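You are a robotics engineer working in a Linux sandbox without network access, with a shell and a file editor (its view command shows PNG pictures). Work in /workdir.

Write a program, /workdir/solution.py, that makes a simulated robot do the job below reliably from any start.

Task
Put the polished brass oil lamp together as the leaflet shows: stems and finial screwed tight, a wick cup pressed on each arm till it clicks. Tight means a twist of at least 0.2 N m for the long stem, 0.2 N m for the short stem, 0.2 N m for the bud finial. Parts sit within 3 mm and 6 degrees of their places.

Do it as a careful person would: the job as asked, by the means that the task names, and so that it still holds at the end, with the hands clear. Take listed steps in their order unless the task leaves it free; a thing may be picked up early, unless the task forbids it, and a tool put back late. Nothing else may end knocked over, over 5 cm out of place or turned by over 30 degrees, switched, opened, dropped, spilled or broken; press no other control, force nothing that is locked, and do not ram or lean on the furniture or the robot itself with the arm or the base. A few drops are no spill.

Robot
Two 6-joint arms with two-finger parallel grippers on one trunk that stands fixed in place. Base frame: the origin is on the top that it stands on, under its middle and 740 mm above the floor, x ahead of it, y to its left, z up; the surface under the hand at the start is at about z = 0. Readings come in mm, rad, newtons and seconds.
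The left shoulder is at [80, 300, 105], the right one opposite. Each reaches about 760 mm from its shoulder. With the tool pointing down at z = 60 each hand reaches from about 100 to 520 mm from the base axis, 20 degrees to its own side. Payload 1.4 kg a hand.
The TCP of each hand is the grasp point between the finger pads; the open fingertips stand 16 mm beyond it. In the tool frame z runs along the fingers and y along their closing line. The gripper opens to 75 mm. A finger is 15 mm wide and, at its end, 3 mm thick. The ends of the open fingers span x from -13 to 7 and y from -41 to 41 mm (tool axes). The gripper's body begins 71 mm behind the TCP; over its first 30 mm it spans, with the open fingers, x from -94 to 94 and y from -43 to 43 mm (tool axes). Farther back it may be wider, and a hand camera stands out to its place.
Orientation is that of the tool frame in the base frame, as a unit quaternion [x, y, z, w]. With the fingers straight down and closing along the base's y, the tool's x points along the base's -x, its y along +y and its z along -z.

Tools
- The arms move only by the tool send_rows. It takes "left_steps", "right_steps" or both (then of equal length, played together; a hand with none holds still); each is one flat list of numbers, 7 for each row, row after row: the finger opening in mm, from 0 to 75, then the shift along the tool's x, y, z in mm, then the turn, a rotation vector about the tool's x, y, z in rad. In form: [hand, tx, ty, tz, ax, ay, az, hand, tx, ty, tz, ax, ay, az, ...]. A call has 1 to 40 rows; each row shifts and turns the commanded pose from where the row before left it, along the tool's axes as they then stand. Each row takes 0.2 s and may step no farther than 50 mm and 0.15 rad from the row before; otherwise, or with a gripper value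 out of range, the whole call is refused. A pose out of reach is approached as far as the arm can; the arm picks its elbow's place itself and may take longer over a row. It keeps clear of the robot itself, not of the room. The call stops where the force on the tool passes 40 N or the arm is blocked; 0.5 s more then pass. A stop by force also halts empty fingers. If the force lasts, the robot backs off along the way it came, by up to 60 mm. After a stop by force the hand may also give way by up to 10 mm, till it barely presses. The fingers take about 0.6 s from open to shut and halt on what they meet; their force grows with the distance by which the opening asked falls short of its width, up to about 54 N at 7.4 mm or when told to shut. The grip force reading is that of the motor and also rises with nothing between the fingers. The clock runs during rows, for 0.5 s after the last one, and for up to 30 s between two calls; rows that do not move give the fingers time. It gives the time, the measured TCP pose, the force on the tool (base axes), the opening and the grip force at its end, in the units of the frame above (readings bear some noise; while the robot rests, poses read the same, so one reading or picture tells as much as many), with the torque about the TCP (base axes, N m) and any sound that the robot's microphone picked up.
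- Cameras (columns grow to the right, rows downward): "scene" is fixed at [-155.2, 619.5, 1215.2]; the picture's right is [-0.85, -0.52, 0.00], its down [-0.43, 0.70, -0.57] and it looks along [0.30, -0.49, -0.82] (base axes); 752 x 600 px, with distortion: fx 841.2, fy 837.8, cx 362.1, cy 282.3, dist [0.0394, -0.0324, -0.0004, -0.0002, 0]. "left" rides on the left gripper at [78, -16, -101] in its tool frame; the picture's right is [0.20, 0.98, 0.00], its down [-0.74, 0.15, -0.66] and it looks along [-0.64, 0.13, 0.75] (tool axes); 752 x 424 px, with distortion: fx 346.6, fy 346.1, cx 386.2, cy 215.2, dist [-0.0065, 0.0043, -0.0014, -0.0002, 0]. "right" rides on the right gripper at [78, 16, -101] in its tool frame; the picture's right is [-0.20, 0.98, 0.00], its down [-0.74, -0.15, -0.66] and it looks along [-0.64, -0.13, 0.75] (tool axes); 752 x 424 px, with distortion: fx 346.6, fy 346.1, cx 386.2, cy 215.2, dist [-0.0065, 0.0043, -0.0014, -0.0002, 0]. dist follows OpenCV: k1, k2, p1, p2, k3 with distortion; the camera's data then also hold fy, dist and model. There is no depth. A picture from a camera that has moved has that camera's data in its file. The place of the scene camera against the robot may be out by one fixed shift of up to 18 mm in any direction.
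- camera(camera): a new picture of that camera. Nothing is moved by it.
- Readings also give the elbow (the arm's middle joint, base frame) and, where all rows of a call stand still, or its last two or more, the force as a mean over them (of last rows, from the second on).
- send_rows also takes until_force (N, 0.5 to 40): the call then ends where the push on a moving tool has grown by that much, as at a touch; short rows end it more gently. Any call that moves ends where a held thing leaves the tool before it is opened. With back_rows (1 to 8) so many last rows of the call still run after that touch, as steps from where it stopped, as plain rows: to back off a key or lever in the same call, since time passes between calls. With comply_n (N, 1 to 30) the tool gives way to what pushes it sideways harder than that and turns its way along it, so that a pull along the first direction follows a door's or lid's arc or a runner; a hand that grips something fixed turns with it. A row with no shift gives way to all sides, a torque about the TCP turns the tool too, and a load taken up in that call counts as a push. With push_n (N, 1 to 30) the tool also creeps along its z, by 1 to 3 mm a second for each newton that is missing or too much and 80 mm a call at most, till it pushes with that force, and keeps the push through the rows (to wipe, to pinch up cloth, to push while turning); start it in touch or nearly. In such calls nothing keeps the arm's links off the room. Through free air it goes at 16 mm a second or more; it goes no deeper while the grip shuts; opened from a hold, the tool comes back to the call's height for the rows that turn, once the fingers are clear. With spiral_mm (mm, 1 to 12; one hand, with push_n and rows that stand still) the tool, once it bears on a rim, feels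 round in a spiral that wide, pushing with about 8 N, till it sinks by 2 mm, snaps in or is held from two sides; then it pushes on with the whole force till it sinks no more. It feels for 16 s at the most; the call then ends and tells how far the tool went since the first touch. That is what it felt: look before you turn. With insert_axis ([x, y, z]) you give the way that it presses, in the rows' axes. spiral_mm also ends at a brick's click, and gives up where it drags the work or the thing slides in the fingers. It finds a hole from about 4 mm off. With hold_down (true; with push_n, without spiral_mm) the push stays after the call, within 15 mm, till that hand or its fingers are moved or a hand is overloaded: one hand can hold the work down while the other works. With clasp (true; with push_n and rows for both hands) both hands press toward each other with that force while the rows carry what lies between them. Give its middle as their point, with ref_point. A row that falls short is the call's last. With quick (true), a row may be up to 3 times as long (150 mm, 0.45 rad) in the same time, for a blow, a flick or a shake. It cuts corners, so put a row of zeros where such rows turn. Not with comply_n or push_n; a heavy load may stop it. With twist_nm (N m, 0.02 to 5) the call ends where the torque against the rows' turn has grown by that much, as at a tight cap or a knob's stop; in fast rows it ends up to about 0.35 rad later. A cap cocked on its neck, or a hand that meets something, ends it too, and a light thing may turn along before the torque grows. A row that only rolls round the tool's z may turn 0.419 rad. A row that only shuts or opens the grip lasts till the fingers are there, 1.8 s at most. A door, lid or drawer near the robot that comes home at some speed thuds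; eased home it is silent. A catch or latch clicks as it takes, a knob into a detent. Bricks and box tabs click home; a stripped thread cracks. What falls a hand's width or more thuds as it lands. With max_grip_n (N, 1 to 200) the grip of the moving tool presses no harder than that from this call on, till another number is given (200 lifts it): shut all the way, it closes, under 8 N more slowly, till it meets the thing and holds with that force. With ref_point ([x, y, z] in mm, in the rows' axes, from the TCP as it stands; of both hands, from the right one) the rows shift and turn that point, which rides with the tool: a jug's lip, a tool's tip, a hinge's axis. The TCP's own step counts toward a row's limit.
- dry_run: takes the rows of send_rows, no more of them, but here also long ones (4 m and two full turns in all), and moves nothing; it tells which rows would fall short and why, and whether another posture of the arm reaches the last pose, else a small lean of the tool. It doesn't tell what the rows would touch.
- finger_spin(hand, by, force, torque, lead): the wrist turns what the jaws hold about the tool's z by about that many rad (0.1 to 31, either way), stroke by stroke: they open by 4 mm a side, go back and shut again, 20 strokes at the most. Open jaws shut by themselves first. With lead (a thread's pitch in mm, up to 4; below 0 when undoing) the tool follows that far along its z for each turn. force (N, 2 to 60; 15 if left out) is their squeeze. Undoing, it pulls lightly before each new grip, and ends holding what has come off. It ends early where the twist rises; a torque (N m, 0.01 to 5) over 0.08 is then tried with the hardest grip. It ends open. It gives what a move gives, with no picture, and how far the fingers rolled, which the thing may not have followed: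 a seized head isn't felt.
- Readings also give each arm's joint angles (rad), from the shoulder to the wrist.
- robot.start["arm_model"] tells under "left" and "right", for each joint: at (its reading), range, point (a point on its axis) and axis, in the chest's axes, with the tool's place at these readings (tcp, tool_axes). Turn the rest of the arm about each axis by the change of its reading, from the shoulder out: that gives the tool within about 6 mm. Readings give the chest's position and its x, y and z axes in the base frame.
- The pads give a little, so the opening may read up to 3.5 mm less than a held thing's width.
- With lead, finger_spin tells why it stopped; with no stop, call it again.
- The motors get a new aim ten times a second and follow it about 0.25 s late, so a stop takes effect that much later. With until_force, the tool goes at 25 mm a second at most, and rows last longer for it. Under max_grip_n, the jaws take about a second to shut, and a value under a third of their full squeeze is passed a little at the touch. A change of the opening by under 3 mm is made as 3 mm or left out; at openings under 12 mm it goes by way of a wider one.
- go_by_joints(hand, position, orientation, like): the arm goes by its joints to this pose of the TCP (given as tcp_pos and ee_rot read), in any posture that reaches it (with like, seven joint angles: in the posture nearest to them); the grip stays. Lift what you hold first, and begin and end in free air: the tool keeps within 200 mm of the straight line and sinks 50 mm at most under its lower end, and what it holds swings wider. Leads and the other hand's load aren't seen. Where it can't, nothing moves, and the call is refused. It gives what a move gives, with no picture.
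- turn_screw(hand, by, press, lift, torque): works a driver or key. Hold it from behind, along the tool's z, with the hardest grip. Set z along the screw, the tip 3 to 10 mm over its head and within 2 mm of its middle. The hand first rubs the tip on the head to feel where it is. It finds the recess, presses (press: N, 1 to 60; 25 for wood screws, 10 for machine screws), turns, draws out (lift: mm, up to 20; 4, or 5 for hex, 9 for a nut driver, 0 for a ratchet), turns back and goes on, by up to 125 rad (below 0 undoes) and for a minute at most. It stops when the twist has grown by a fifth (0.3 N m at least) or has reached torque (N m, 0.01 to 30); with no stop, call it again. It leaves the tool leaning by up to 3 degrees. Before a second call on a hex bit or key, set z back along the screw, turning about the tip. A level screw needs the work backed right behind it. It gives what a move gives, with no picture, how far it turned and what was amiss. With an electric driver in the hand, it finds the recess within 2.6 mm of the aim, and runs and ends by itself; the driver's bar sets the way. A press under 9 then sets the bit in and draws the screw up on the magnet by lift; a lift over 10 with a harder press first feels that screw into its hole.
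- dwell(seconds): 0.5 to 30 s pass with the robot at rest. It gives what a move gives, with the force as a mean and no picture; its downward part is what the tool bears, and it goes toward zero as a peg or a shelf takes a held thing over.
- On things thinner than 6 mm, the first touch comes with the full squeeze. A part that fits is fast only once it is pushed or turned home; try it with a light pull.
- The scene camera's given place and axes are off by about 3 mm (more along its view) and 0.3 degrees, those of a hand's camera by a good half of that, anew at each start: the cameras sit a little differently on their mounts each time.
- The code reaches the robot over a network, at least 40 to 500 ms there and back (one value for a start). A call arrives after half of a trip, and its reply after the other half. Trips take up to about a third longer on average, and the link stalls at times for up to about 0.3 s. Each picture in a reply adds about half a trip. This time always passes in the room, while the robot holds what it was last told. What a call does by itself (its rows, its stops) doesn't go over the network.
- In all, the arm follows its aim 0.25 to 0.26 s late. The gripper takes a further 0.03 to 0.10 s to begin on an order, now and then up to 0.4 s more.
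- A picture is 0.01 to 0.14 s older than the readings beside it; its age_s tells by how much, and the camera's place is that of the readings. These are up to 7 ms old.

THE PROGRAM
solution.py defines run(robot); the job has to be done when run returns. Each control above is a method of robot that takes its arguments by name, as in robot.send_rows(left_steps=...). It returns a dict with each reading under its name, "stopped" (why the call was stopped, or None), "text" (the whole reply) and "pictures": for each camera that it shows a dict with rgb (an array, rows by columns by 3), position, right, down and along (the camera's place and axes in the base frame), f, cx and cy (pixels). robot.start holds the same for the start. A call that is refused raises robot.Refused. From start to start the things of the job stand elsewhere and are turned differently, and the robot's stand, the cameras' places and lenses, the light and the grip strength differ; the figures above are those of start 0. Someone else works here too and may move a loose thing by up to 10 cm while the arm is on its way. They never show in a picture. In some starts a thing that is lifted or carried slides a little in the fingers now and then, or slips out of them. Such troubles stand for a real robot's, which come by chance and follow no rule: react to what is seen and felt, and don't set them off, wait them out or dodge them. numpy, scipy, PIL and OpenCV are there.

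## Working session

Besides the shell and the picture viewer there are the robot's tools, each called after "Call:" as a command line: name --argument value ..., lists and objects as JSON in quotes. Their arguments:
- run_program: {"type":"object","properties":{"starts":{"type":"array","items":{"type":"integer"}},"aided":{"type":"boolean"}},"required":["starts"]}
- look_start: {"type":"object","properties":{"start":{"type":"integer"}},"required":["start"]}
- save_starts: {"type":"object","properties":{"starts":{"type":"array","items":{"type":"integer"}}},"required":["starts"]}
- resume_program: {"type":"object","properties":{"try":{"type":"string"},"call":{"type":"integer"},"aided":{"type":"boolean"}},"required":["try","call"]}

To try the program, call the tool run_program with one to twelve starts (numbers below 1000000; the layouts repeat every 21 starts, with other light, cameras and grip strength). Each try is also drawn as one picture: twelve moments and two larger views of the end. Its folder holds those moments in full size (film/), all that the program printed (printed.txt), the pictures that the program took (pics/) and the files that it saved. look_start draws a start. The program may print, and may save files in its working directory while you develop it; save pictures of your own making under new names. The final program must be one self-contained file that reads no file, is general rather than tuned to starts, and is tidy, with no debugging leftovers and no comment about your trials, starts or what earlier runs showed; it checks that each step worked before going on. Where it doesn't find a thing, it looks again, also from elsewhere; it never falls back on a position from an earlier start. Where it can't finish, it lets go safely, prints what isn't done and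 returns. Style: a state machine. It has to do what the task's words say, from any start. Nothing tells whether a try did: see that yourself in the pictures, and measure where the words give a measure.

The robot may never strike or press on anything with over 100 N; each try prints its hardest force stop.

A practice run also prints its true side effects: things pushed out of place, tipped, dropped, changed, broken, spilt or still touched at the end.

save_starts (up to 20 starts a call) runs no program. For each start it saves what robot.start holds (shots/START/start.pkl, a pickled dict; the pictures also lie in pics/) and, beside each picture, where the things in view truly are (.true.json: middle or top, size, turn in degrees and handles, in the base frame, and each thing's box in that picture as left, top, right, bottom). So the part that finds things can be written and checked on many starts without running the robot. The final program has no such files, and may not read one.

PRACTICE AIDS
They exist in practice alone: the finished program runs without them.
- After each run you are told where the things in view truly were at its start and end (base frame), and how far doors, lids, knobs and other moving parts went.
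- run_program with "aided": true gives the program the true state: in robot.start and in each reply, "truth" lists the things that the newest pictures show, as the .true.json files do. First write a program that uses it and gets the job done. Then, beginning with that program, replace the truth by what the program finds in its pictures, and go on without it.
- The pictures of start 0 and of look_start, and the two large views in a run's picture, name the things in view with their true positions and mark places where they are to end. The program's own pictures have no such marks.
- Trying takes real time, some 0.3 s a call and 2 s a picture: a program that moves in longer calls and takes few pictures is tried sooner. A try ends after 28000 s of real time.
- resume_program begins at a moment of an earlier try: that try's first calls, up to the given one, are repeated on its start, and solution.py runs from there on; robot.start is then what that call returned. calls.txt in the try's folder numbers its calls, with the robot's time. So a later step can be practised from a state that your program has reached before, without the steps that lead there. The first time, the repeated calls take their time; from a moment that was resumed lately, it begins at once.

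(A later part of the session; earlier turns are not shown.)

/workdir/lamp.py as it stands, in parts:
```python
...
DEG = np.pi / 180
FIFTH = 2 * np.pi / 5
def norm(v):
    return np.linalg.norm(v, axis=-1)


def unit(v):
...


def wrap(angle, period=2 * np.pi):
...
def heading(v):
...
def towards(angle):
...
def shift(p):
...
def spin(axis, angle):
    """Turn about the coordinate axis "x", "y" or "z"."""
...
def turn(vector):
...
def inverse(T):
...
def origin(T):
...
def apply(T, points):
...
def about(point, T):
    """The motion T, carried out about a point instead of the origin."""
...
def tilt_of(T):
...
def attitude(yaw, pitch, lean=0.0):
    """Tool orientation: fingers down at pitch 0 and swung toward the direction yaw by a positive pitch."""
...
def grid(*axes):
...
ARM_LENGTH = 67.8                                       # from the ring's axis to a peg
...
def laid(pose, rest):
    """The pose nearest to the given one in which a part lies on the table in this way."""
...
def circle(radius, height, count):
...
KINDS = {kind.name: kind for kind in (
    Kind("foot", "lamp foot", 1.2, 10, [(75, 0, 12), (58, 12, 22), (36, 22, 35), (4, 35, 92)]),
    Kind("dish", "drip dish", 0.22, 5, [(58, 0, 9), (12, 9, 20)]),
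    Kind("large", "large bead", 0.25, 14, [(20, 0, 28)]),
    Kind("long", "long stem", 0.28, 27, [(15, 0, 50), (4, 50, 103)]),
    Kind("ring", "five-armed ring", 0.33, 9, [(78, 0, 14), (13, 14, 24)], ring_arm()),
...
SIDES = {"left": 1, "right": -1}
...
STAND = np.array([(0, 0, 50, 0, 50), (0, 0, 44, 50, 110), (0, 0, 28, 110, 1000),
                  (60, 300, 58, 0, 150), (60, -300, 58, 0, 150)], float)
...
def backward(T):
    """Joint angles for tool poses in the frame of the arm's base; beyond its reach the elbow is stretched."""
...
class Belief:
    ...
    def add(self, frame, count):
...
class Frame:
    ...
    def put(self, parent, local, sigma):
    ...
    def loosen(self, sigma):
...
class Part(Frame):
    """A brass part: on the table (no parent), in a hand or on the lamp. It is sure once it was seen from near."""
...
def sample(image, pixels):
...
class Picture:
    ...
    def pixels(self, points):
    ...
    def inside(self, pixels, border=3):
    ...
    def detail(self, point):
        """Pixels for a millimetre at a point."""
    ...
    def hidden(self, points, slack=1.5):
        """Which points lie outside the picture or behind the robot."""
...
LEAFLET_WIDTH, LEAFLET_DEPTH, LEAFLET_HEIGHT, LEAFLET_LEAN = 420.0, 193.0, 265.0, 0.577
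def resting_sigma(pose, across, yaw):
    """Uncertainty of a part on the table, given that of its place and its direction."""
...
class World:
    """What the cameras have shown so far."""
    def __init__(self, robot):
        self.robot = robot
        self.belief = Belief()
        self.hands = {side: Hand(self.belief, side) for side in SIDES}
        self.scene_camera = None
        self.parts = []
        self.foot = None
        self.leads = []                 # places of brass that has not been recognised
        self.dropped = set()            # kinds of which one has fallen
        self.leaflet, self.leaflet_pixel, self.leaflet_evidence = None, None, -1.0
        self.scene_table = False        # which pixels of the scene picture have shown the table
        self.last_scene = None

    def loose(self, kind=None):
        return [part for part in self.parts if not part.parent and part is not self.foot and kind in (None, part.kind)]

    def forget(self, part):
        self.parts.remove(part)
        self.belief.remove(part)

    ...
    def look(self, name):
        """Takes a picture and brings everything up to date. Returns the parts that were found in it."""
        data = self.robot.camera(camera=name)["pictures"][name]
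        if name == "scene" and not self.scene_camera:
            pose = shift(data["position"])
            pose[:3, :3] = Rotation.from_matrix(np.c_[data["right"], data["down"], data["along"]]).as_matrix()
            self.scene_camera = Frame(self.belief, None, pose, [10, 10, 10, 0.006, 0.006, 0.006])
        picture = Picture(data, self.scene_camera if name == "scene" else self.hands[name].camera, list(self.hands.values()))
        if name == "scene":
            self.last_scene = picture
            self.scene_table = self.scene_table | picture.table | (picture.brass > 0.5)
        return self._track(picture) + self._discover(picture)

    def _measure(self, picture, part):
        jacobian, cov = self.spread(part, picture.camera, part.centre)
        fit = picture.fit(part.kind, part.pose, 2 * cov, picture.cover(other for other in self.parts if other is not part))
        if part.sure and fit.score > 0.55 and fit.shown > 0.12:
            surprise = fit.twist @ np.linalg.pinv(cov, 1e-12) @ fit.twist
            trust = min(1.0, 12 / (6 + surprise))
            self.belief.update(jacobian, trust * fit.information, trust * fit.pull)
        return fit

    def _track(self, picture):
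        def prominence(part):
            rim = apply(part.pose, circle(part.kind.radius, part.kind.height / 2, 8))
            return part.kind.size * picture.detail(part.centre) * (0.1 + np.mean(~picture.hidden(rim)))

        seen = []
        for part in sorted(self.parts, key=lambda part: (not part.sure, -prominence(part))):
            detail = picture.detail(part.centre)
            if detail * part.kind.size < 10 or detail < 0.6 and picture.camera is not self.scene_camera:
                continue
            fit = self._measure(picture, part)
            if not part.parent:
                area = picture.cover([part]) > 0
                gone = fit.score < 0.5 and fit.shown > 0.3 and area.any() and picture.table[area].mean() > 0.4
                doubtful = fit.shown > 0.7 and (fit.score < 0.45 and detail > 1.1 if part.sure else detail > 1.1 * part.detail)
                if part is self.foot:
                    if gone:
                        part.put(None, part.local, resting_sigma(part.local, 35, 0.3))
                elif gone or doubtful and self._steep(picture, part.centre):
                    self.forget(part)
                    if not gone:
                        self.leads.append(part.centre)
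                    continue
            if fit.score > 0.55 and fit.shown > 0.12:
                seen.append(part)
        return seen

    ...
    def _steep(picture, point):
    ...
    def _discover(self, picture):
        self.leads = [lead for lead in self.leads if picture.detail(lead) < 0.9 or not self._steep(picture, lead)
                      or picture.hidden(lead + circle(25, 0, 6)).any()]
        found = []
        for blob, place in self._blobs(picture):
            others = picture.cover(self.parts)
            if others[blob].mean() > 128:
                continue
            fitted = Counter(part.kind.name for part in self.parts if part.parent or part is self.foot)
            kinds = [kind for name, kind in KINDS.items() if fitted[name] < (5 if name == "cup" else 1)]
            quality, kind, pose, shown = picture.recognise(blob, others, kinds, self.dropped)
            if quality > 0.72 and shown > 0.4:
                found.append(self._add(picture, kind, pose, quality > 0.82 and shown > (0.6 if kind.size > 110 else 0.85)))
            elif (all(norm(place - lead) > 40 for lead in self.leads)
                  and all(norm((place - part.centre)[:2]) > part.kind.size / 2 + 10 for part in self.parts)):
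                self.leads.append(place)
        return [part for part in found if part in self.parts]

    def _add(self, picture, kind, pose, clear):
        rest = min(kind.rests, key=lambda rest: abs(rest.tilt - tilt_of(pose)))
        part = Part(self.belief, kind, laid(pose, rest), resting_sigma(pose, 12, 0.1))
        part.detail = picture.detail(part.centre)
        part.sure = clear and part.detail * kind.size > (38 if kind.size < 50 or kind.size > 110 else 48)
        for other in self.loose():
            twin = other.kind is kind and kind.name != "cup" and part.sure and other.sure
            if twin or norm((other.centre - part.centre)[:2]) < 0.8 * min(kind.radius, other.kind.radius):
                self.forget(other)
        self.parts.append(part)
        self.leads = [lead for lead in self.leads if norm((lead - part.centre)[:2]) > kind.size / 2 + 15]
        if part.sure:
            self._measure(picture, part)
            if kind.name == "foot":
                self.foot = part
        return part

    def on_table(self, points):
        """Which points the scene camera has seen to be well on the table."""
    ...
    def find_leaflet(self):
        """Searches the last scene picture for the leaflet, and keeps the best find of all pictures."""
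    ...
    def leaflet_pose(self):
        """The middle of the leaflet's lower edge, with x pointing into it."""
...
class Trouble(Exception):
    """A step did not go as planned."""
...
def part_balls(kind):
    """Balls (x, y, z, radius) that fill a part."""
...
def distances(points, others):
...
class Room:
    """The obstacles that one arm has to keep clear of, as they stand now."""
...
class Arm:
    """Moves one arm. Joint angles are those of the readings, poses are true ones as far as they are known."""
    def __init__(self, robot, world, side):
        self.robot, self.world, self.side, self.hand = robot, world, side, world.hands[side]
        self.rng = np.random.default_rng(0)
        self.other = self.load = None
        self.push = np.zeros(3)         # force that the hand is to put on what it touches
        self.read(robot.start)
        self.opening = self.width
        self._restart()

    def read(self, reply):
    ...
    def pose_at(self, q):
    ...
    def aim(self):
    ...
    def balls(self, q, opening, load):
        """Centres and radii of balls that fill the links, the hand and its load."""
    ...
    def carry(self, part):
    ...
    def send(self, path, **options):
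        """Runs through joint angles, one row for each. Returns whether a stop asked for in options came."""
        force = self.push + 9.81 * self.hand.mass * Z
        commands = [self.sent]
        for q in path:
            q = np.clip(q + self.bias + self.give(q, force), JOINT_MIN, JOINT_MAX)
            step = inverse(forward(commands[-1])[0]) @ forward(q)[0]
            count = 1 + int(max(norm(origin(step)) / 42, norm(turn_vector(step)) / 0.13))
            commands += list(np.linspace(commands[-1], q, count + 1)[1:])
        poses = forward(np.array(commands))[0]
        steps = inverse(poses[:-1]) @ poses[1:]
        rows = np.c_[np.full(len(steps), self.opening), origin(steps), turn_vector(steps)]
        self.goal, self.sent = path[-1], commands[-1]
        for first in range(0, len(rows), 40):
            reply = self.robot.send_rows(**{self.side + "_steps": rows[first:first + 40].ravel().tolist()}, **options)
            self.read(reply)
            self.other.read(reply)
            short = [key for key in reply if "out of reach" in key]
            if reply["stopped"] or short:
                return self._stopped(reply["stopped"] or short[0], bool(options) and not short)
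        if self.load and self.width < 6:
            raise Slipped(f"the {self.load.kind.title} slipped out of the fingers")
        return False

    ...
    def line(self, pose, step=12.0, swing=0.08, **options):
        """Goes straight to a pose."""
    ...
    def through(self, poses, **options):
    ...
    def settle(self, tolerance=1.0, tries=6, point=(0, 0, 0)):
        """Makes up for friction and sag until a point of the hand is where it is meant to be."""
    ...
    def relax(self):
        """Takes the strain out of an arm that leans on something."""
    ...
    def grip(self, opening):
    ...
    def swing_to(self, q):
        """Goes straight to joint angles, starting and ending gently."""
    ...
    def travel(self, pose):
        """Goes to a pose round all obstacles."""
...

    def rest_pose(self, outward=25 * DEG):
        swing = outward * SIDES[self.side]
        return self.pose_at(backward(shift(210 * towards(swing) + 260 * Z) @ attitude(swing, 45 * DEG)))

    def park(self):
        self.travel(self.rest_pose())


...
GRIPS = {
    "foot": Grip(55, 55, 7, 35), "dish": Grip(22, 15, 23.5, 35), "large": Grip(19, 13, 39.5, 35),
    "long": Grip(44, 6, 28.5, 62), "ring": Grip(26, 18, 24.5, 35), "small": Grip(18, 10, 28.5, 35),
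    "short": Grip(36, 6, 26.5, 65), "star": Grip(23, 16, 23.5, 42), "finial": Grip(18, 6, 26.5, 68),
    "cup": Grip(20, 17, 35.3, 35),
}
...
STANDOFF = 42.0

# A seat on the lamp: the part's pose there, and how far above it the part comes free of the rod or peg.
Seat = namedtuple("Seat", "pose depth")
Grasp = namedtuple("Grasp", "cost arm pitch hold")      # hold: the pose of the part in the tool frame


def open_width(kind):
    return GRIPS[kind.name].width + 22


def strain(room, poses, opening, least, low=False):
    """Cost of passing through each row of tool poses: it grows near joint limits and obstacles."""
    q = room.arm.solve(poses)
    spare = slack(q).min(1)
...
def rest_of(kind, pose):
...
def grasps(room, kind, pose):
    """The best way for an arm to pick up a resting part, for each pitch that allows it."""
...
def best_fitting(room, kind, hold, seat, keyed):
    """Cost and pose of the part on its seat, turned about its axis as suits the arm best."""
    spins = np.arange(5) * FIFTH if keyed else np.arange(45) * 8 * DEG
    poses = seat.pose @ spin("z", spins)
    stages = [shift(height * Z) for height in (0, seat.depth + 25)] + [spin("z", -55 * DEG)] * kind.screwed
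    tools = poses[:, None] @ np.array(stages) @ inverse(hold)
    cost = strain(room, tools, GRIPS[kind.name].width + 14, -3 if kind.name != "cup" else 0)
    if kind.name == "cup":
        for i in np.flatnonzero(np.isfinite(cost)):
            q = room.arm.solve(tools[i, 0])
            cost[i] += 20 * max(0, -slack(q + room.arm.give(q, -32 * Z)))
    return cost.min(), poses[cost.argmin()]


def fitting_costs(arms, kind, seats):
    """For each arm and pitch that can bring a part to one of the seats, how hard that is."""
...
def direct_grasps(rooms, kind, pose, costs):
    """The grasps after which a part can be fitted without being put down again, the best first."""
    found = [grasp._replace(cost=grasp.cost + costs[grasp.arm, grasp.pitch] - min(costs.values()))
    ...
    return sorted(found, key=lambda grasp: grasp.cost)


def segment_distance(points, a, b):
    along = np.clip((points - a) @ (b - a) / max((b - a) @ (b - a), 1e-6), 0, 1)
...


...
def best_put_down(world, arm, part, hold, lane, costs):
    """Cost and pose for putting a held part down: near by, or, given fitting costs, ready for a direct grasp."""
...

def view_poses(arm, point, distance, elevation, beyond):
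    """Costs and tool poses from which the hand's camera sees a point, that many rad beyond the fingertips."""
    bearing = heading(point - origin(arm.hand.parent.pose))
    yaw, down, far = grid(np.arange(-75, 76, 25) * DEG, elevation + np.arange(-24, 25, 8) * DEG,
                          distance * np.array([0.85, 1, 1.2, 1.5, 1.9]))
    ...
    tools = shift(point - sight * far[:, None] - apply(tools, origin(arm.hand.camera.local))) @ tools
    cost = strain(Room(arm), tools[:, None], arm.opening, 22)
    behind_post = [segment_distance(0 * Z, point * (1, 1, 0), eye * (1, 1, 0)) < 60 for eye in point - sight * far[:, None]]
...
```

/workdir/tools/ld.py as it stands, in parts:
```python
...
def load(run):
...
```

```bash
cd /workdir && python - <<'E'
import re
def sub(f,a,b,n=1):
    s=open(f).read(); assert s.count(a)>=1,(f,a); open(f,'w').write(s.replace(a,b) if n==0 else s.replace(a,b,n))
f='src/e_world.py'
sub(f,"""        self.last_scene = None

""","""        self.last_scene = None
        self.unseen = np.zeros((0, 3))  # places on the table that a search has still to look at

""")
sub(f,"""        return self._track(picture) + self._discover(picture)

    def _measure(self, picture, part):
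""","""        seen = self._track(picture) + self._discover(picture)
        if len(self.unseen):
            self.unseen = self.unseen[[not self._in_view(picture, place, 0.85, cover)
                                       for cover in [picture.cover(self.lamp())] for place in self.unseen]]
        return seen

    def _in_view(self, picture, place, detail, cover):
        around = place + circle(25, 0, 6)
        return (picture.detail(place) > detail and self._steep(picture, place) and picture.inside(picture.pixels(place))
                and not picture.hidden(around).any() and not sample(cover, picture.pixels(around)).all())

    def _measure(self, picture, part, new=False):
""")
sub(f,"""        if part.sure and fit.score > 0.55 and fit.shown > 0.12:
""","""        if part.sure and fit.score > 0.55 and fit.shown > 0.12:
            if new:
                part.loosen([60, 60, 0, 0, 0, 0])
""")
sub(f,"""        self.leads = [lead for lead in self.leads if picture.detail(lead) < 0.9 or not self._steep(picture, lead)
                      or picture.hidden(lead + circle(25, 0, 6)).any()]
""","""        self.leads = [lead for lead in self.leads if not self._in_view(picture, lead, 0.9, picture.cover([]))]
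""")
sub(f,"""        part = Part(self.belief, kind, laid(pose, rest), resting_sigma(pose, 12, 0.1))""","""        part = Part(self.belief, kind, laid(pose, rest), resting_sigma(pose, 8, 0.1))""")
sub(f,"""            self._measure(picture, part)
            if kind.name""","""            self._measure(picture, part, new=True)
            if kind.name""")
sub(f,"""    def forget(self, part):""","""    def lamp(self, name=None):
        \"\"\"The foot and what is on it.\"\"\"
        return [part for part in self.parts if (part is self.foot or isinstance(part.parent, Part)) and name in (None, part.kind.name)]

    def forget(self, part):""")
f='src/f_arm.py'
sub(f,"""        self.push = np.zeros(3)         # force that the hand is to put on what it touches
""","""        self.push = np.zeros(3)         # force that the hand is to put on what it touches
        self.heard = ""
""")
sub(f,"""            self.other.read(reply)
            short""","""            self.other.read(reply)
            self.heard += str(reply.get("heard", ""))
            short""")
sub(f,"""    def rest_pose(self, outward=25 * DEG):
        swing = outward * SIDES[self.side]
        return self.pose_at(backward(shift(210 * towards(swing) + 260 * Z) @ attitude(swing, 45 * DEG)))

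    def park(self):
        self.travel(self.rest_pose())
""","""    def lift(self, height):
        self.line(shift(height * Z) @ self.aim)

    def resting(self, outward=25 * DEG):
        swing = outward * SIDES[self.side]
        return backward(shift(210 * towards(swing) + 260 * Z) @ attitude(swing, 45 * DEG))

    def park(self):
        self.travel(self.pose_at(self.resting()))
""")
f='src/g_plan.py'
sub(f,"def view_poses(arm, point, distance, elevation, beyond):","def view_poses(room, point, distance, elevation, beyond):")
sub(f,"""    bearing = heading(point - origin(arm.hand.parent.pose))
    yaw, down""","""    arm = room.arm
    bearing = heading(point - origin(arm.hand.parent.pose))
    yaw, down""")
sub(f,"strain(Room(arm), tools[:, None], arm.opening, 22)","strain(room, tools[:, None], arm.opening, 22)")
E
cat > src/h_job.py <<'E'
# --------------------------------------------------------------------------------------------------------- job

ORDER = ["dish", "large", "long", "ring", "small", "short", "star", "finial"] + ["cup"] * 5
# Heights on the lamp of each part's underside and of the tip of the rod that it goes on.
STACK = {"dish": (34.4, 91), "large": (54.5, 91), "long": (82.4, 91), "ring": (132.4, 185.3), "small": (156.3, 185.3),
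         "short": (176.3, 185.3), "star": (214.3, 245.3), "finial": (236, 245.3)}
SITE = np.array([270.0, 0, 0])          # where both arms reach all of the lamp
TIGHT = 0.3                             # N m
HARDEST_PUSH = 32                       # N


class Job:
    """The state machine. Each state is a method that returns the next state."""

    def __init__(self, robot):
        self.robot, self.world = robot, World(robot)
        self.arms = left, right = [Arm(robot, self.world, side) for side in SIDES]
        left.other, right.other = right, left
        self.rng = np.random.default_rng(0)
        self.todo = [KINDS[name] for name in ORDER]
        self.arm, self.part = left, None
        self.site = None                # where the foot is to stand; None once it is there
        self.failures = Counter()
        self.inspected = []
        self.searches = 0

    def run(self):
        state = self.survey
        while state:
            state = self.step(state)

    def step(self, state):
        try:
            return state()
        except (Trouble, self.robot.Refused) as trouble:
            print(f"{state.__name__}: {trouble}")
            self.failures[len(self.todo)] += 1
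            if state == self.finish:
                return None
            return self.recover if self.failures[len(self.todo)] < 12 else self.finish

    # ---- looking

    def view(self, rooms, point, distance=250, elevation=50 * DEG, beyond=-12 * DEG, variety=0.0):
        """Looks at a point with the hand that can do so best."""
        options = [(cost + variety * self.rng.random(), room.arm, tool)
                   for room in rooms for cost, tool in zip(*view_poses(room, point, distance, elevation, beyond))]
        for cost, arm, tool in sorted(options, key=lambda option: option[0])[:3]:
            if np.isfinite(cost):
                try:
                    if not rooms[0].other:
                        arm.other.park()
                    arm.travel(tool)
                except Trouble:
                    continue
                return self.world.look(arm.side)
        return []

    def inspect(self, point):
        """Takes a near look at a place on the table, each time from somewhere else."""
        before = self.inspections(point)
        self.inspected.append(point)
        self.view([Room(arm, alone=True) for arm in self.arms], point, 230 if before else 250, variety=3.0 * bool(before))

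    def inspections(self, point):
        return sum(norm(point - other) < 40 for other in self.inspected)

    def clear_doubts(self):
        """Inspects all brass that has not been recognised for certain."""
        world = self.world
        for _ in range(30):
            doubts = [place for place in world.leads + [part.centre for part in world.loose() if not part.sure]
                      if self.inspections(place) < 3]
            if not doubts:
                break
            last = self.inspected[-1] if self.inspected else 600 * Y
            self.inspect(min(doubts, key=lambda place: norm(place - last)))

    def search(self, found):
        """Looks all over the table until something is found."""
        world = self.world
        for _ in range(3):
            for arm in self.arms:
                arm.park()
            places = np.stack(grid(np.arange(-120, 800, 50), np.arange(-900, 901, 50), [10]), -1).astype(float)
            reach = distances(places[:, :2], STAND[3:, :2]).min(1)
            x, y, _ = apply(inverse(world.leaflet_pose()), places).T
            world.unseen = places[(reach < 720) & (distances(places[:, :2], STAND[:, :2]).min(1) > 75)
                                  & ((x < -15) | (np.abs(y) > LEAFLET_WIDTH / 2))
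                                  & (world.on_table(places) | world.last_scene.hidden(places) & (places[:, 0] > 50))]
            self.inspected = self.inspected[-1:]
            world.look("scene")
            self.clear_doubts()
            while len(world.unseen) and not found():
                last = self.inspected[-1] if self.inspected else SITE
                nearest = np.argmin(norm(world.unseen - last) + norm(world.unseen - SITE))
                place, world.unseen = world.unseen[nearest], np.delete(world.unseen, nearest, 0)
                self.inspect(place)
                self.clear_doubts()
            world.unseen = world.unseen[:0]
            if found():
                return
            for part in world.loose():
                part.sure, part.detail = False, 0.0
        self.failures[len(self.todo)] += 12
        raise Trouble("a part is nowhere to be seen")

    def watch(self, point):
        """Brings the free hand to where it sees a point of the lamp from the side."""
        return self.view([Room(self.arm.other)], point, 250, 20 * DEG, 0.0, variety=0.5 * self.failures[len(self.todo)])

    def look_with_both(self):
        return self.world.look(self.arm.other.side) + self.world.look(self.arm.side)

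    # ---- getting ready

    def survey(self):
        world = self.world
        world.look("scene")
        world.find_leaflet()
        for arm in self.arms:
            swing = arm.goal[0]
            arm.swing_to(backward(shift(300 * towards(swing) + 200 * Z) @ attitude(swing, 25 * DEG)))
        for outward in (75 * DEG, 25 * DEG):
            for arm in self.arms:
                arm.swing_to(arm.resting(outward))
            world.look("scene")
            world.find_leaflet()
        return self.take_stock

    def take_stock(self):
        world = self.world
        if not world.foot:
            self.search(lambda: world.foot)
        for arm in self.arms[::-1]:
            self.view([Room(arm, alone=True)], origin(world.foot.pose), 330, 42 * DEG)
        self.clear_doubts()
        start = origin(world.foot.pose) * (1, 1, 0)
        sites = SITE + np.stack(grid(np.arange(-25, 36, 10), np.arange(-40, 41, 10), [0]), -1)
        self.site = min(sites, key=lambda site: 60 * len(self.in_the_way(start, site)) + norm(site - SITE))
        return self.make_room

    def in_the_way(self, start, end):
        return [part for part in self.world.loose() for balls in [part_balls(part.kind)]
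                if (segment_distance(apply(part.pose, balls[:, :3]), start, end) - balls[:, 3]).min() < 95]

    def lane(self):
        here = origin(self.world.foot.pose) * (1, 1, 0)
        return [here, here if self.site is None else self.site]

    def make_room(self):
        """Takes away what lies between the foot and its site."""
        parts = self.in_the_way(*self.lane())
        if not parts:
            return self.slide_foot
        self.part = parts[0]
        return self.pick

    def slide_foot(self):
        world, foot = self.world, self.world.foot
        start, end = self.lane()
        if norm(end - start) < 15:
            self.site = None
            return self.choose
        height, opening = GRIPS["foot"].standing * Z, 40
        places = np.linspace(start, end, 3 + int(norm(end - start) / 8)) + height
        options = []
        for arm in self.arms:
            bearings = heading(places - origin(arm.hand.parent.pose))
            for aside, pitch in itertools.product((-0.4, 0, 0.4), (25, 35, 45)):
                turns = attitude(bearings + aside, np.full(len(places), pitch * DEG))
                stages = np.concatenate([shift(places) @ turns, (shift(places + 60 * Z) @ turns)[[0, -1]]])
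                options.append((strain(Room(arm, [foot], alone=True), stages[None], opening, 3)[0], arm, turns))
        cost, arm, turns = min(options, key=lambda option: option[0])
        if not np.isfinite(cost):
            raise Trouble("the foot cannot be brought within reach of both arms")
        self.arm = arm
        arm.other.park()
        arm.opening = opening
        arm.travel(shift(places[0] + 65 * Z) @ turns[0])
        for above in (50, 0):
            if foot not in world.look(arm.side) or norm(self.lane()[0] - start) > 20:
                raise Trouble("the foot is not where it was seen")
            arm.line(shift(origin(foot.pose) + height + above * Z) @ turns[0])
        arm.settle(2)
        arm.grip(0)
        arm.push = 5 * unit(end - start)
        try:
            arm.through(shift(places) @ turns)
        finally:
            arm.relax()
            foot.put(None, shift(origin(arm.hand.pose) * (1, 1, 0)), resting_sigma(foot.local, 6, 0.01))
            arm.grip(opening)
        arm.lift(65)
        self.view([Room(arm, alone=True)], origin(foot.pose), 300, 42 * DEG)
        return self.make_room

    # ---- fetching

    def choose(self):
        """Settles on the next part."""
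        world = self.world
        if self.site is not None:
            return self.make_room
        if not self.todo:
            return self.finish

        def candidates():
            return [part for part in world.loose(self.todo[0]) if part.sure]

        if not candidates():
            self.search(candidates)
        self.part = min(candidates(), key=lambda part: norm(part.centre - world.foot.centre) + 500 * tilt_of(part.pose))
        return self.pick

    def seats(self, kind):
        """Where on the lamp a part may go."""
        foot, rings = self.world.foot, self.world.lamp("ring")
        if kind.name == "cup" and rings:
            pegs = spin("z", np.arange(5) * FIFTH) @ shift([ARM_LENGTH, 0, 13.8])
            return [Seat(rings[0], peg, 7.0) for peg in pegs
                    if all(norm(origin(peg) - origin(cup.local)) > 30 for cup in self.world.lamp("cup"))]
        bottom, tip = STACK[kind.name]
        yaw = heading(rings[0].local[:3, 0]) if rings else np.pi - heading(foot.pose[:3, 0])
        return [Seat(foot, shift(bottom * Z) @ spin("z", yaw), tip - bottom)]

    def plan_grasp(self, part):
        """The best grasp, and whether the part can be fitted with it."""
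        world, kind = self.world, part.kind
        rooms = [Room(arm, [part], alone=True) for arm in self.arms]
        costs = fitting_costs(self.arms, kind, self.seats(kind)) if self.site is None else None
        direct = direct_grasps(rooms, kind, part.pose, costs) if costs else []
        if direct and direct[0].cost < 6:
            return direct[0], True
        best, plan = (direct[0].cost, (direct[0], True)) if direct else (np.inf, None)
        for grasp in sorted((grasp for room in rooms for grasp in grasps(room, kind, part.pose)), key=lambda grasp: grasp.cost)[:6]:
            cost = grasp.cost + best_put_down(world, grasp.arm, part, grasp.hold, self.lane(), costs)[0]
            if cost < best:
                best, plan = cost, (grasp, False)
        log("indirect", best, [d.cost for d in direct[:1]])  # DEV
        if not plan:
            raise Trouble(f"the {kind.title} cannot be gripped where it lies")
        return plan

    def pick(self):
        world, part, kind = self.world, self.part, self.part.kind
        grasp, direct = self.plan_grasp(part)
        log("grasp", kind.name, part.centre, grasp.arm.side, grasp.pitch, grasp.cost, direct)  # DEV
        arm = self.arm = grasp.arm
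        planned = part.pose

        def tool(above):
            return shift(above * Z) @ part.pose @ inverse(grasp.hold)

        def still_there():
            seen = part in world.look(arm.side)
            return part in world.parts and norm(origin(part.pose) - origin(planned)) < 20, seen

        arm.other.park()
        arm.opening = 75
        arm.travel(tool(STANDOFF))
        there, seen = still_there()
        if there:
            arm.opening = open_width(kind)
            arm.line(tool(STANDOFF - 12))
            arm.settle(2.5)
            there, seen_again = still_there()
        if not there or not (seen or seen_again):
            if part in world.parts:
                part.sure, part.detail = False, 0.0
            raise Trouble(f"the {kind.title} is not where it was seen")
        arm.line(tool(0), step=6)
        arm.settle(1.2)
        if not still_there()[0]:
            raise Trouble(f"the {kind.title} has moved")
        arm.line(tool(0))
        arm.settle(1.2)
        arm.grip(0)
        if abs(arm.width - GRIPS[kind.name].width) > 4:
            part.loosen([10, 10, 0, 0, 0, 0.2])
            raise Trouble(f"the fingers did not close on the {kind.title} as they should")
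        hold = inverse(arm.hand.pose) @ part.pose
        hold = about(origin(hold), turn(np.cross(hold[:3, 2], unit(hold[:3, 2] * (1, 0, 1))))) @ hold
        part.put(arm.hand, shift(-hold[1, 3] * Y) @ hold, [1.5, 0.6, 1.5, 0.02, 0.05, 0.02])
        arm.carry(part)
        arm.lift(STANDOFF)
        if part not in world.look(arm.side):
            log("NOT SEEN IN HAND")  # DEV
        return self.fit if direct else self.put_down

    def put_down(self):
        world, arm, part, kind = self.world, self.arm, self.part, self.part.kind
        costs = fitting_costs(self.arms, kind, self.seats(kind)) if self.site is None else None
        cost, pose = best_put_down(world, arm, part, part.local, self.lane(), costs)
        if pose is None:
            raise Trouble(f"there is no place to put the {kind.title} down")
        log("put down", origin(pose), cost)  # DEV
        arm.other.park()
        arm.travel(shift(STANDOFF * Z) @ pose @ inverse(part.local))
        self.allow_for_sliding()
        world.look(arm.side)
        arm.settle(3)
        arm.line(shift(-3 * Z) @ pose @ inverse(part.local), step=6)
        self.let_go(None, laid(part.pose, rest_of(kind, pose)), resting_sigma(pose, 4, 0.1))
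        arm.lift(STANDOFF)
        world.look(arm.side)
        return self.choose

    def allow_for_sliding(self):
        self.part.loosen([2, 0, 2, 0, 0.04, 0])

    def let_go(self, parent, local, sigma):
        self.part.put(parent, local, sigma)
        self.arm.carry(None)
        self.arm.relax()
        self.arm.grip(open_width(self.part.kind))

    # ---- fitting

    def tool_over_seat(self, height):
        return shift(height * Z) @ self.seat.pose @ inverse(self.part.local)

    def off_seat(self):
        return origin(self.part.pose) - origin(self.seat.pose)

    def fit(self):
        """Brings the held part over its seat and lowers it onto the rod or peg."""
        world, arm, part, kind = self.world, self.arm, self.part, self.part.kind
        room = Room(arm, alone=True)
        cost, self.seat = min((best_fitting(room, kind, part.local, seat, not kind.round) for seat in self.seats(kind)),
                              key=lambda fitting: fitting[0])
        log("fit cost", cost)  # DEV
        if not np.isfinite(cost):
            raise Trouble(f"the {kind.title} cannot be fitted as it is held")
        depth = self.seat.depth
        arm.other.park()
        arm.travel(self.tool_over_seat(depth + 22))
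        self.watch(origin(self.seat.pose) + depth * Z)
        for _ in range(4):
            self.allow_for_sliding()
            self.align(depth + 6)
            if self.enter(depth):
                return self.start_thread if kind.screwed else self.press if kind.name == "cup" else self.lower
            arm.line(self.tool_over_seat(depth + 14))
        raise Trouble(f"the {kind.title} does not go on")

    def align(self, height):
        for attempt in range(5):
            self.look_with_both()
            off = self.off_seat() - height * Z
            log("align", off, tilt_of(self.part.pose) / DEG)  # DEV
            if attempt and norm(off[:2]) < 0.8 and abs(off[2]) < 3:
                break
            self.arm.line(self.tool_over_seat(height), step=5)
            self.arm.settle(0.7, point=origin(self.part.local))

    def enter(self, depth):
        """Lowers the part over the tip, and feels round for the hole if it rests on the tip."""
        arm = self.arm
        arm.line(self.tool_over_seat(depth - 9), step=2)
        for radius in (3, 6, None):
            log("enter", self.off_seat() - depth * Z)  # DEV
            if self.off_seat()[2] < depth - 3.5:
                return True
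            if radius:
                share = np.arange(1, 25) / 24
                arm.through(shift(radius * np.sin(np.pi * share)[:, None] * towards(25 * share)) @ arm.aim)
                self.world.foot.loosen([0.5, 0.5, 0, 0, 0, 0])
        return False

    def lower(self):
        """Slides a plain part down its rod and leaves it there."""
        arm, seat = self.arm, self.seat
        arm.line(self.tool_over_seat(-3), step=4)
        if not self.part.kind.round:
            self.look_with_both()
            arm.line(self.tool_over_seat(-3))
        log("lowered", self.off_seat())  # DEV
        self.let_go(seat.base, shift(max(0, self.off_seat()[2]) * Z) @ seat.local, [0.5, 0.5, 3, 0.005, 0.005, 0.04])
        arm.lift(seat.depth + 10)
        return self.check

    def turn_by(self, angle, **options):
        """Turns the hand about the lamp's axis."""
        count = 1 + int(abs(angle) / 0.12)
        turns = spin("z", angle * np.arange(1, count + 1) / count)
        return self.arm.through(about(origin(self.seat.pose), turns) @ self.arm.aim, **options)

    def start_thread(self):
        arm, seat = self.arm, self.seat
        self.turn_by(-55 * DEG)
        self.look_with_both()
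        height = self.off_seat()[2]
        log("started", self.off_seat())  # DEV
        if height > seat.depth - 3:
            arm.line(self.tool_over_seat(seat.depth + 22))
            raise Trouble(f"the thread of the {self.part.kind.title} did not take")
        self.let_go(seat.base, shift(height * Z) @ seat.local, [0.3, 0.3, 1, 0.003, 0.003, 0.01])
        return self.screw

    def screw(self):
        """Turns a stem or the finial clockwise, stroke by stroke, until two strokes in a row meet the full twist."""
        world, arm, part, seat = self.world, self.arm, self.part, self.seat
        opening = open_width(part.kind)
        first, last, pitch = best_stroke(Room(arm, [part]), origin(part.pose) + 10 * Z, opening)
        log("stroke", first / DEG, last / DEG, pitch / DEG)  # DEV

        def tool(yaw):
            return shift(origin(part.pose) + 9 * Z) @ attitude(yaw, pitch)

        if norm(origin(arm.aim) - origin(tool(0))) > 40:
            arm.opening = opening
            arm.travel(tool((first + last) / 2) @ shift(-60 * Z))
        arm.line(tool(np.clip(heading(arm.aim[:3, 2]), last, first)), step=6)
        stops = 0
        for _ in range(25):
            self.turn_by(wrap(first - heading(arm.aim[:3, 2])))
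            self.look_with_both()
            arm.line(tool(first))
            arm.settle(1.5)
            arm.grip(0)
            if abs(arm.width - GRIPS[part.kind.name].width) > 4:
                raise Trouble(f"the fingers did not close on the {part.kind.title} as they should")
            stopped = self.turn_by(last - first, twist_nm=TIGHT)
            turned = wrap(first - heading(arm.hand.pose[:3, 2]))
            log("stroke", stopped, turned / DEG, arm.torque, self.off_seat(), arm.reply["stopped"])  # DEV
            arm.relax()
            arm.grip(opening)
            part.local = shift(-1.25 * turned / (2 * np.pi) * Z) @ part.local
            self.shaken(2.0 if stopped else 0.5)
            stops = stops + 1 if stopped and (not stops or turned < 35 * DEG) else int(stopped)
            if stops == 2:
                arm.line(arm.aim @ shift(-60 * Z))
                return self.check
        raise Trouble(f"the {part.kind.title} does not get tight")

    def shaken(self, by):
        """Allows for the lamp and its loose parts having moved a little."""
        world = self.world
        keyed = world.lamp("ring") + world.lamp("star")
        world.foot.loosen([by, by, 0, 0, 0, 0.02 * by * bool(keyed)])
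        for part in keyed:
            part.loosen([0, 0, 0, 0, 0, 0.015 * by])

    def press(self):
        """Presses a cup down on its peg, harder and harder, until it clicks."""
        arm, seat = self.arm, self.seat
        arm.line(self.tool_over_seat(0))
        for force in np.linspace(8, HARDEST_PUSH, 7):
            if arm.heard:
                break
            arm.push = -force * Z
            arm.send([arm.goal])
            log("press", force, arm.force, self.off_seat(), arm.heard)  # DEV
        arm.push = np.zeros(3)
        arm.send([arm.goal])
        if "snap" not in arm.heard:
            arm.line(self.tool_over_seat(seat.depth + 22))
            raise Trouble("the wick cup did not click")
        self.let_go(seat.base, seat.local, [0.5, 0.5, 2, 0.01, 0.01, 0.01])
        arm.lift(35)
        return self.check

    def check(self):
        """Makes sure that the part sits where it belongs."""
        world, part, seat = self.world, self.part, self.seat
        self.shaken(1.0)
        seen = self.look_with_both()
        log("check", part.kind.name, part in seen, self.off_seat())  # DEV
        part.put(seat.base, shift(origin(seat.local) - origin(part.local)) @ part.local,
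                 [0.3, 0.3, 0.4, 0.003, 0.003, 0.015])
        self.todo.pop(0)
        self.part = None
        self.arm.heard = ""
        return self.choose

    # ---- ending

    def recover(self):
        """Gets the hands free and clear after trouble."""
        world, arm = self.world, self.arm
        if arm.load and arm.width < 6:
            world.dropped.add(arm.load.kind)
            world.forget(arm.load)
            arm.carry(None)
        arm.relax()
        if arm.load:
            return self.put_down
        if arm.opening < 10:
            arm.grip(min(75, arm.width + 22))
        if self.part in world.lamp():
            return self.screw if self.part.kind.screwed else self.check
        if arm.aim[2, 3] < 70:
            arm.lift(STANDOFF)
        return self.choose

    def finish(self):
        if self.todo:
            print("Not done:", ", ".join(kind.title for kind in self.todo))
        for arm in self.arms:
            arm.park()


def run(robot):
    Job(robot).run()
E
python - <<'E'
def sub(f,a,b,n=1):
    s=open(f).read(); assert s.count(a)>=1,(f,a); open(f,'w').write(s.replace(a,b) if n==0 else s.replace(a,b,n))
f='/workdir/src/g_plan.py'
sub(f,'''# A seat on the lamp: the part's pose there, and how far above it the part comes free of the rod or peg.
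Seat = namedtuple("Seat", "pose depth")
Grasp = namedtuple("Grasp", "cost arm pitch hold")      # hold: the pose of the part in the tool frame
''','''Grasp = namedtuple("Grasp", "cost arm pitch hold")      # hold: the pose of the part in the tool frame


class Seat(namedtuple("Seat", "base local depth")):
    """A part's pose on another part, and how far above that it comes free of the rod or peg."""

    @property
    def pose(self):
        return self.base.pose @ self.local
''')
sub(f,'''"""Cost and pose of the part on its seat, turned about its axis as suits the arm best."""''','''"""The seat turned about its axis as suits the arm best, after the cost of that."""''')
sub(f,"return cost.min(), poses[cost.argmin()]",'return cost.min(), seat._replace(local=seat.local @ spin("z", spins[cost.argmin()]))')
sub(f,'''def segment_distance(''','''def best_stroke(room, point, opening):
    """First and last direction and the pitch of the fingers for turning something at a point."""
    yaws = heading(point - origin(room.arm.hand.parent.pose)) + np.arange(-60, 61, 5) * DEG
    best = (0.0, None)
    for pitch in np.array([55, 60, 50, 65, 70]) * DEG:
        free = strain(room, (shift(point) @ attitude(yaws, np.full(len(yaws), pitch)))[:, None], opening, -2) < 9
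        for a, b in np.flatnonzero(np.diff(np.r_[0, free, 0])).reshape(-1, 2):
            if yaws[b - 1] - yaws[a] > best[0] + 0.1:
                best = (yaws[b - 1] - yaws[a], (yaws[b - 1], yaws[a], pitch))
    if best[0] < 0.5:
        raise Trouble("there is no room to turn the hand")
    return best[1]


def segment_distance(''')
E
cat > tools/build.py <<'E'
"build.py [dev [RUNDIR CALL] [stop=N]|final]: concatenates src/*.py -> lamp.py (+ solution.py)"
import glob,sys,re
code=''.join(open(f).read().rstrip()+'\n\n\n' for f in sorted(glob.glob('/workdir/src/*.py'))).rstrip()+'\n'
open('/workdir/lamp.py','w').write(code+'\ndef log(*a): pass\n')
if 'final' in sys.argv: open('/workdir/solution.py','w').write(''.join(l for l in code.splitlines(True) if not l.rstrip().endswith('# DEV')))
if 'dev' in sys.argv:
    opts=dict(a.split('=',1) for a in sys.argv[2:])
    open('/workdir/solution.py','w').write(code+f'\n\nOPTS={opts!r}\n'+open('/workdir/tools/wrap.py').read())
E
cat > tools/wrap.py <<'E'
# ---- dev wrapper: OPTS resume=RUN:CALL (state pickle), stop=N (stop when len(todo)<=N), fails=N, calls=N
import pickle as _pk, time as _tm, gzip as _gz, io as _io, os as _os, traceback as _tb, builtins as _bi
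cv2.setNumThreads(1)
np.set_printoptions(precision=1,suppress=True,linewidth=200)
_NAME={'lamp foot':'foot','wide drip dish':'dish','large bead':'large','small bead':'small','five-armed ring':'ring','small star dish':'star','long stem':'long','short stem':'short','bud finial':'finial','wick cup':'cup'}
_G={}
def _fmt(a): return f'{a:.2f}' if isinstance(a,(float,np.floating)) else str(a)
def log(*a):
    _G['out'].write(f"{_G['rec'].n:4d} "+' '.join(map(_fmt,a))+'\n'); _G['out'].flush()
def print(*a): log('PRINT',*a); _G['said'].append(f"{_G['rec'].n} "+' '.join(map(str,a)))
class _Stop(BaseException): pass
class _Rec:
    def __init__(s,robot,n=0): s.r=robot; s.n=n; s.start=s.last=robot.start; s.Refused=robot.Refused; s.log=[('start',{},s.strip(robot.start))]
    def strip(s,d):
        d=dict(d); d['pictures']={c:{k:v for k,v in p.items() if k!='rgb'} for c,p in (d.get('pictures') or {}).items()}; d['n']=s.n; return d
    def __getattr__(s,n):
        f=getattr(s.r,n)
        def g(**kw):
            if len(s.log)>int(OPTS.get('calls',4000)): raise _Stop
            t=_tm.time()
            try: d=f(**kw)
            except s.Refused as e:
                s.log.append(('refused',kw,{'text':str(e),'n':s.n})); raise
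            s.n+=1; e=s.strip(d); e['wall']=_tm.time()-t; s.log.append((n,kw,e)); s.last=d
            if d.get('stopped') or d.get('heard'): log('   REPLY',d.get('stopped'),d.get('heard'))
            return d
        return g
class _P(_pk.Pickler):
    def persistent_id(s,o):
        if isinstance(o,type) and globals().get(o.__name__) is o and o.__module__==Job.__module__: return ('c',o.__name__)
        if isinstance(o,Kind): return ('k',o.name)
        if isinstance(o,_Rec): return ('r',)
        if isinstance(o,np.ndarray) and o.size>200000 and o.dtype!=bool: return ('n',)
class _U(_pk.Unpickler):
    def persistent_load(s,p): return globals()[p[1]] if p[0]=='c' else KINDS[p[1]] if p[0]=='k' else _G['rec'] if p[0]=='r' else None
def _truth(part,T):
    c=[t for t in T or [] if _NAME.get(t['name'])==part.kind.name]
    return min(c,key=lambda t:norm(part.centre-t['centre'])) if c else None
_look,_step,_meas=World.look,Job.step,World._measure
def _meas2(self,picture,part,**k):
    f=_meas(self,picture,part,**k); _G['fits'][part]=f; _G['pic']=picture; return f
def _look2(self,name):
    _G['fits']={}; before=list(self.parts); t=_tm.process_time(); seen=_look(self,name); job=_G['job']; T=_G['rec'].last.get('truth'); s=''
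    for p in (job.part,self.foot):
        if p in self.parts:
            f=_G['fits'].get(p); u=_truth(p,T)
            s+=f' | {p.kind.name} '+(f'{f.score:.2f}/{f.shown:.1f}' if f else '-')+(f" err {p.centre-u['centre']} tilt {tilt_of(p.pose)/DEG:.0f}/{u['tilt']}" if u else '')
    new=[f"{p.kind.name}{'' if p.sure else '?'}" for p in self.parts if p not in before]; old=[f"{p.kind.name}{'' if p.sure else '?'}" for p in before if p not in self.parts]
    log(f'   look {name[0]} n={len(seen)}'+(f" +{','.join(new)}" if new else '')+(f" -{','.join(old)}" if old else '')+(f' leads={len(self.leads)}' if self.leads else '')+s)
    if 'onlook' in _G: _G['onlook'](self,name)
    return seen
def _step2(self,state):
    if 'replay' not in _G:
        with _gz.open(f"states/{_G['rec'].n}.pkl",'wb',1) as f: _P(f).dump((self,state.__name__))
    log('STATE',state.__name__,self.part.kind.name if self.part else '',f"t={_G['rec'].last.get('t','')} cpu={_tm.process_time()-_G['cpu']:.0f}")
    if len(self.todo)<=int(OPTS.get('stop',-1)) or sum(self.failures.values())-_G['f0']>int(OPTS.get('fails',99)): raise _Stop
    return _step(self,state)
World.look,Job.step,World._measure=_look2,_step2,_meas2
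def run(robot):
    res=OPTS.get('resume'); _os.makedirs('states',exist_ok=True)
    rec=_G['rec']=_Rec(robot,int(res.split(':')[1]) if res else 0); _G.setdefault('out',open('trace.txt','w')); _G['said']=[]; _G['cpu']=_tm.process_time(); w=_tm.time(); job=None
    try:
        if res: job,name=_U(_gz.open('/workdir/runs/%s/states/%s.pkl'%tuple(res.split(':')))).load()
        else: job,name=Job(rec),'survey'
        _G['job']=job; _G['f0']=sum(job.failures.values()); state=getattr(job,name)
        while state: state=job.step(state)
    except _Stop: log('STOPPED')
    except Exception: print(_tb.format_exc()[-900:])
    finally:
        if 'replay' not in _G: _pk.dump(rec.log,open('log.pkl','wb'))
    log('END',[(t['name'],t['centre'],t['yaw'],t['tilt']) for t in rec.last.get('truth') or []])
    _bi.print('\n'.join(_G['said'])[-1200:]); _bi.print(f"left {len(job.todo)} calls {rec.n} cpu {_tm.process_time()-_G['cpu']:.0f} wall {_tm.time()-w:.0f}")
E
python tools/build.py dev stop=11 fails=2 && python -c "import solution"
```

```text
(no output)
```

Call:
run_program --starts '[0]' --aided true

```text
start 0: the program ran to its end; ended at 150 s after 54 calls; force stops 0; side effects: none; picture: runs/023_start0/film.png
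truly, at the start (base frame, mm): lamp foot middle [322.0, 39.0, 46.0], turned -5.0 degrees; wide drip dish middle [280.0, 282.0, 10.0], turned -4.0 degrees; large bead middle [391.0, 246.0, 14.0], turned 72.0 degrees; five-armed ring middle [468.0, -250.0, 12.0], turned -15.0 degrees; small bead middle [521.0, 40.0, 10.0], turned 86.0 degrees; small star dish middle [494.0, 138.0, 11.0], turned 105.0 degrees; long stem middle [86.0, 106.0, 14.0], turned -46.0 degrees; short stem middle [291.0, -87.0, 13.0], turned -163.0 degrees; bud finial middle [456.0, -431.0, 13.0], turned -61.0 degrees; wick cup middle [321.0, -250.0, 11.0], turned 125.0 degrees; wick cup middle [146.0, -51.0, 11.0], turned 23.0 degrees; wick cup middle [225.0, -223.0, 11.0], turned -63.0 degrees; wick cup middle [366.0, -472.0, 11.0], turned 112.0 degrees; wick cup middle [299.0, -389.0, 11.0], turned 164.0 degrees; leaflet middle [689.0, -51.0, 133.0], turned -88.0 degrees
truly, at the end (base frame, mm): lamp foot middle [278.0, 12.0, 46.0], turned -31.0 degrees; wide drip dish middle [280.0, 282.0, 10.0], turned -4.0 degrees; large bead middle [391.0, 246.0, 14.0], turned 72.0 degrees; five-armed ring middle [468.0, -250.0, 12.0], turned -15.0 degrees; small bead middle [521.0, 40.0, 10.0], turned 86.0 degrees; small star dish middle [494.0, 138.0, 11.0], turned 105.0 degrees; long stem middle [86.0, 106.0, 14.0], turned -46.0 degrees; short stem middle [291.0, -87.0, 13.0], turned -163.0 degrees; bud finial middle [456.0, -431.0, 13.0], turned -61.0 degrees; wick cup middle [321.0, -250.0, 11.0], turned 125.0 degrees; wick cup middle [146.0, -51.0, 11.0], turned 23.0 degrees; wick cup middle [225.0, -223.0, 11.0], turned -63.0 degrees; wick cup middle [366.0, -472.0, 11.0], turned 112.0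 degrees; wick cup middle [299.0, -389.0, 11.0], turned 164.0 degrees
51 pick: the short stem cannot be gripped where it lies
53 pick: the short stem cannot be gripped where it lies
54 pick: the short stem cannot be gripped where it lies
left 13 calls 54 cpu 16 wall 98
```

```bash
cd /workdir && cut -c1-220 runs/023_start0/trace.txt
```

```text
   0 STATE survey  t=0.0 cpu=0
   1    look s n=11 +foot,dish?,ring,long,short?,cup?,cup?,cup?,cup?,cup?,small? leads=2 | foot 0.79/0.9 err [ 3.1 -6.9 -0.5] tilt 0/0
   6    look s n=12 +star,large?,finial? | foot 1.00/1.0 err [ 3.1 -8.9 -0.5] tilt 0/0
   9    look s n=12 | foot 0.98/0.7 err [ 4.1 -8.4 -0.5] tilt 0/0
   9 STATE take_stock  t= cpu=10
  11    look r n=7 +cup,short -short?,cup? | foot 0.62/0.8 err [-1.1 -0.8 -0.6] tilt 0/0
  14    look l n=7 +cup? -cup? | foot 0.75/0.9 err [ 4.4 -0.6 -0.4] tilt 0/0
  17    look r n=2 +dish -dish? | foot 0.78/0.0 err [ 2.2 -0.7 -0.4] tilt 0/0
  20    look l n=3 +large -large? | foot 0.80/0.1 err [ 1.4 -1.6 -0.4] tilt 0/0
  23    look r n=2 +small -small? | foot 0.79/0.1 err [-0.4 -1.1 -0.4] tilt 0/0
  26    look r n=7 +cup -cup? | foot 0.00/0.0 err [ 0.3 -2.3 -0.5] tilt 0/0
  30    look l n=5 +cup -cup? | foot 0.00/0.0 err [ 0.5 -1.6 -0.5] tilt 0/0
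  34    look r n=4 +cup,cup -cup?,cup? | foot 0.00/0.0 err [ 0.8 -0.9 -0.5] tilt 0/0
  37    look r n=4 +finial -finial? | foot 0.00/0.0 err [ 0.7 -0.9 -0.5] tilt 0/0
  37 STATE make_room  t= cpu=15
  37 STATE slide_foot  t= cpu=15
  40    look r n=5 | foot 0.87/0.2 err [ 0.7 -0.9 -0.5] tilt 0/0
  42    look r n=5 | foot 0.77/0.2 err [ 0.7 -1.  -0.4] tilt 0/0
  51    look r n=7 | foot 0.68/0.4 err [ 0.9 -1.7 -0.6] tilt 0/0
  51 STATE make_room  t= cpu=16
  51 STATE pick short t= cpu=16
  51 indirect inf []
  51 PRINT pick: the short stem cannot be gripped where it lies
  51 STATE recover short t= cpu=16
  53 STATE choose short t=149.2 cpu=16
  53 STATE make_room short t=149.2 cpu=16
  53 STATE pick short t=149.2 cpu=16
  53 indirect inf []
  53 PRINT pick: the short stem cannot be gripped where it lies
  53 STATE recover short t=149.2 cpu=16
  54 STATE choose short t=150.3 cpu=16
  54 STATE make_room short t=150.3 cpu=16
  54 STATE pick short t=150.3 cpu=16
  54 indirect inf []
  54 PRINT pick: the short stem cannot be gripped where it lies
  54 STATE recover short t=150.3 cpu=16
  54 STOPPED
  54 END [('lamp foot', [278.0, 12.0, 46.0], -31.0, 0), ('wide drip dish', [280.0, 282.0, 10.0], -4.0, 0), ('large bead', [391.0, 246.0, 14.0], 72.0, 0), ('five-armed ring', [468.0, -250.0, 12.0], -15.0, 0), ('small bead
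```

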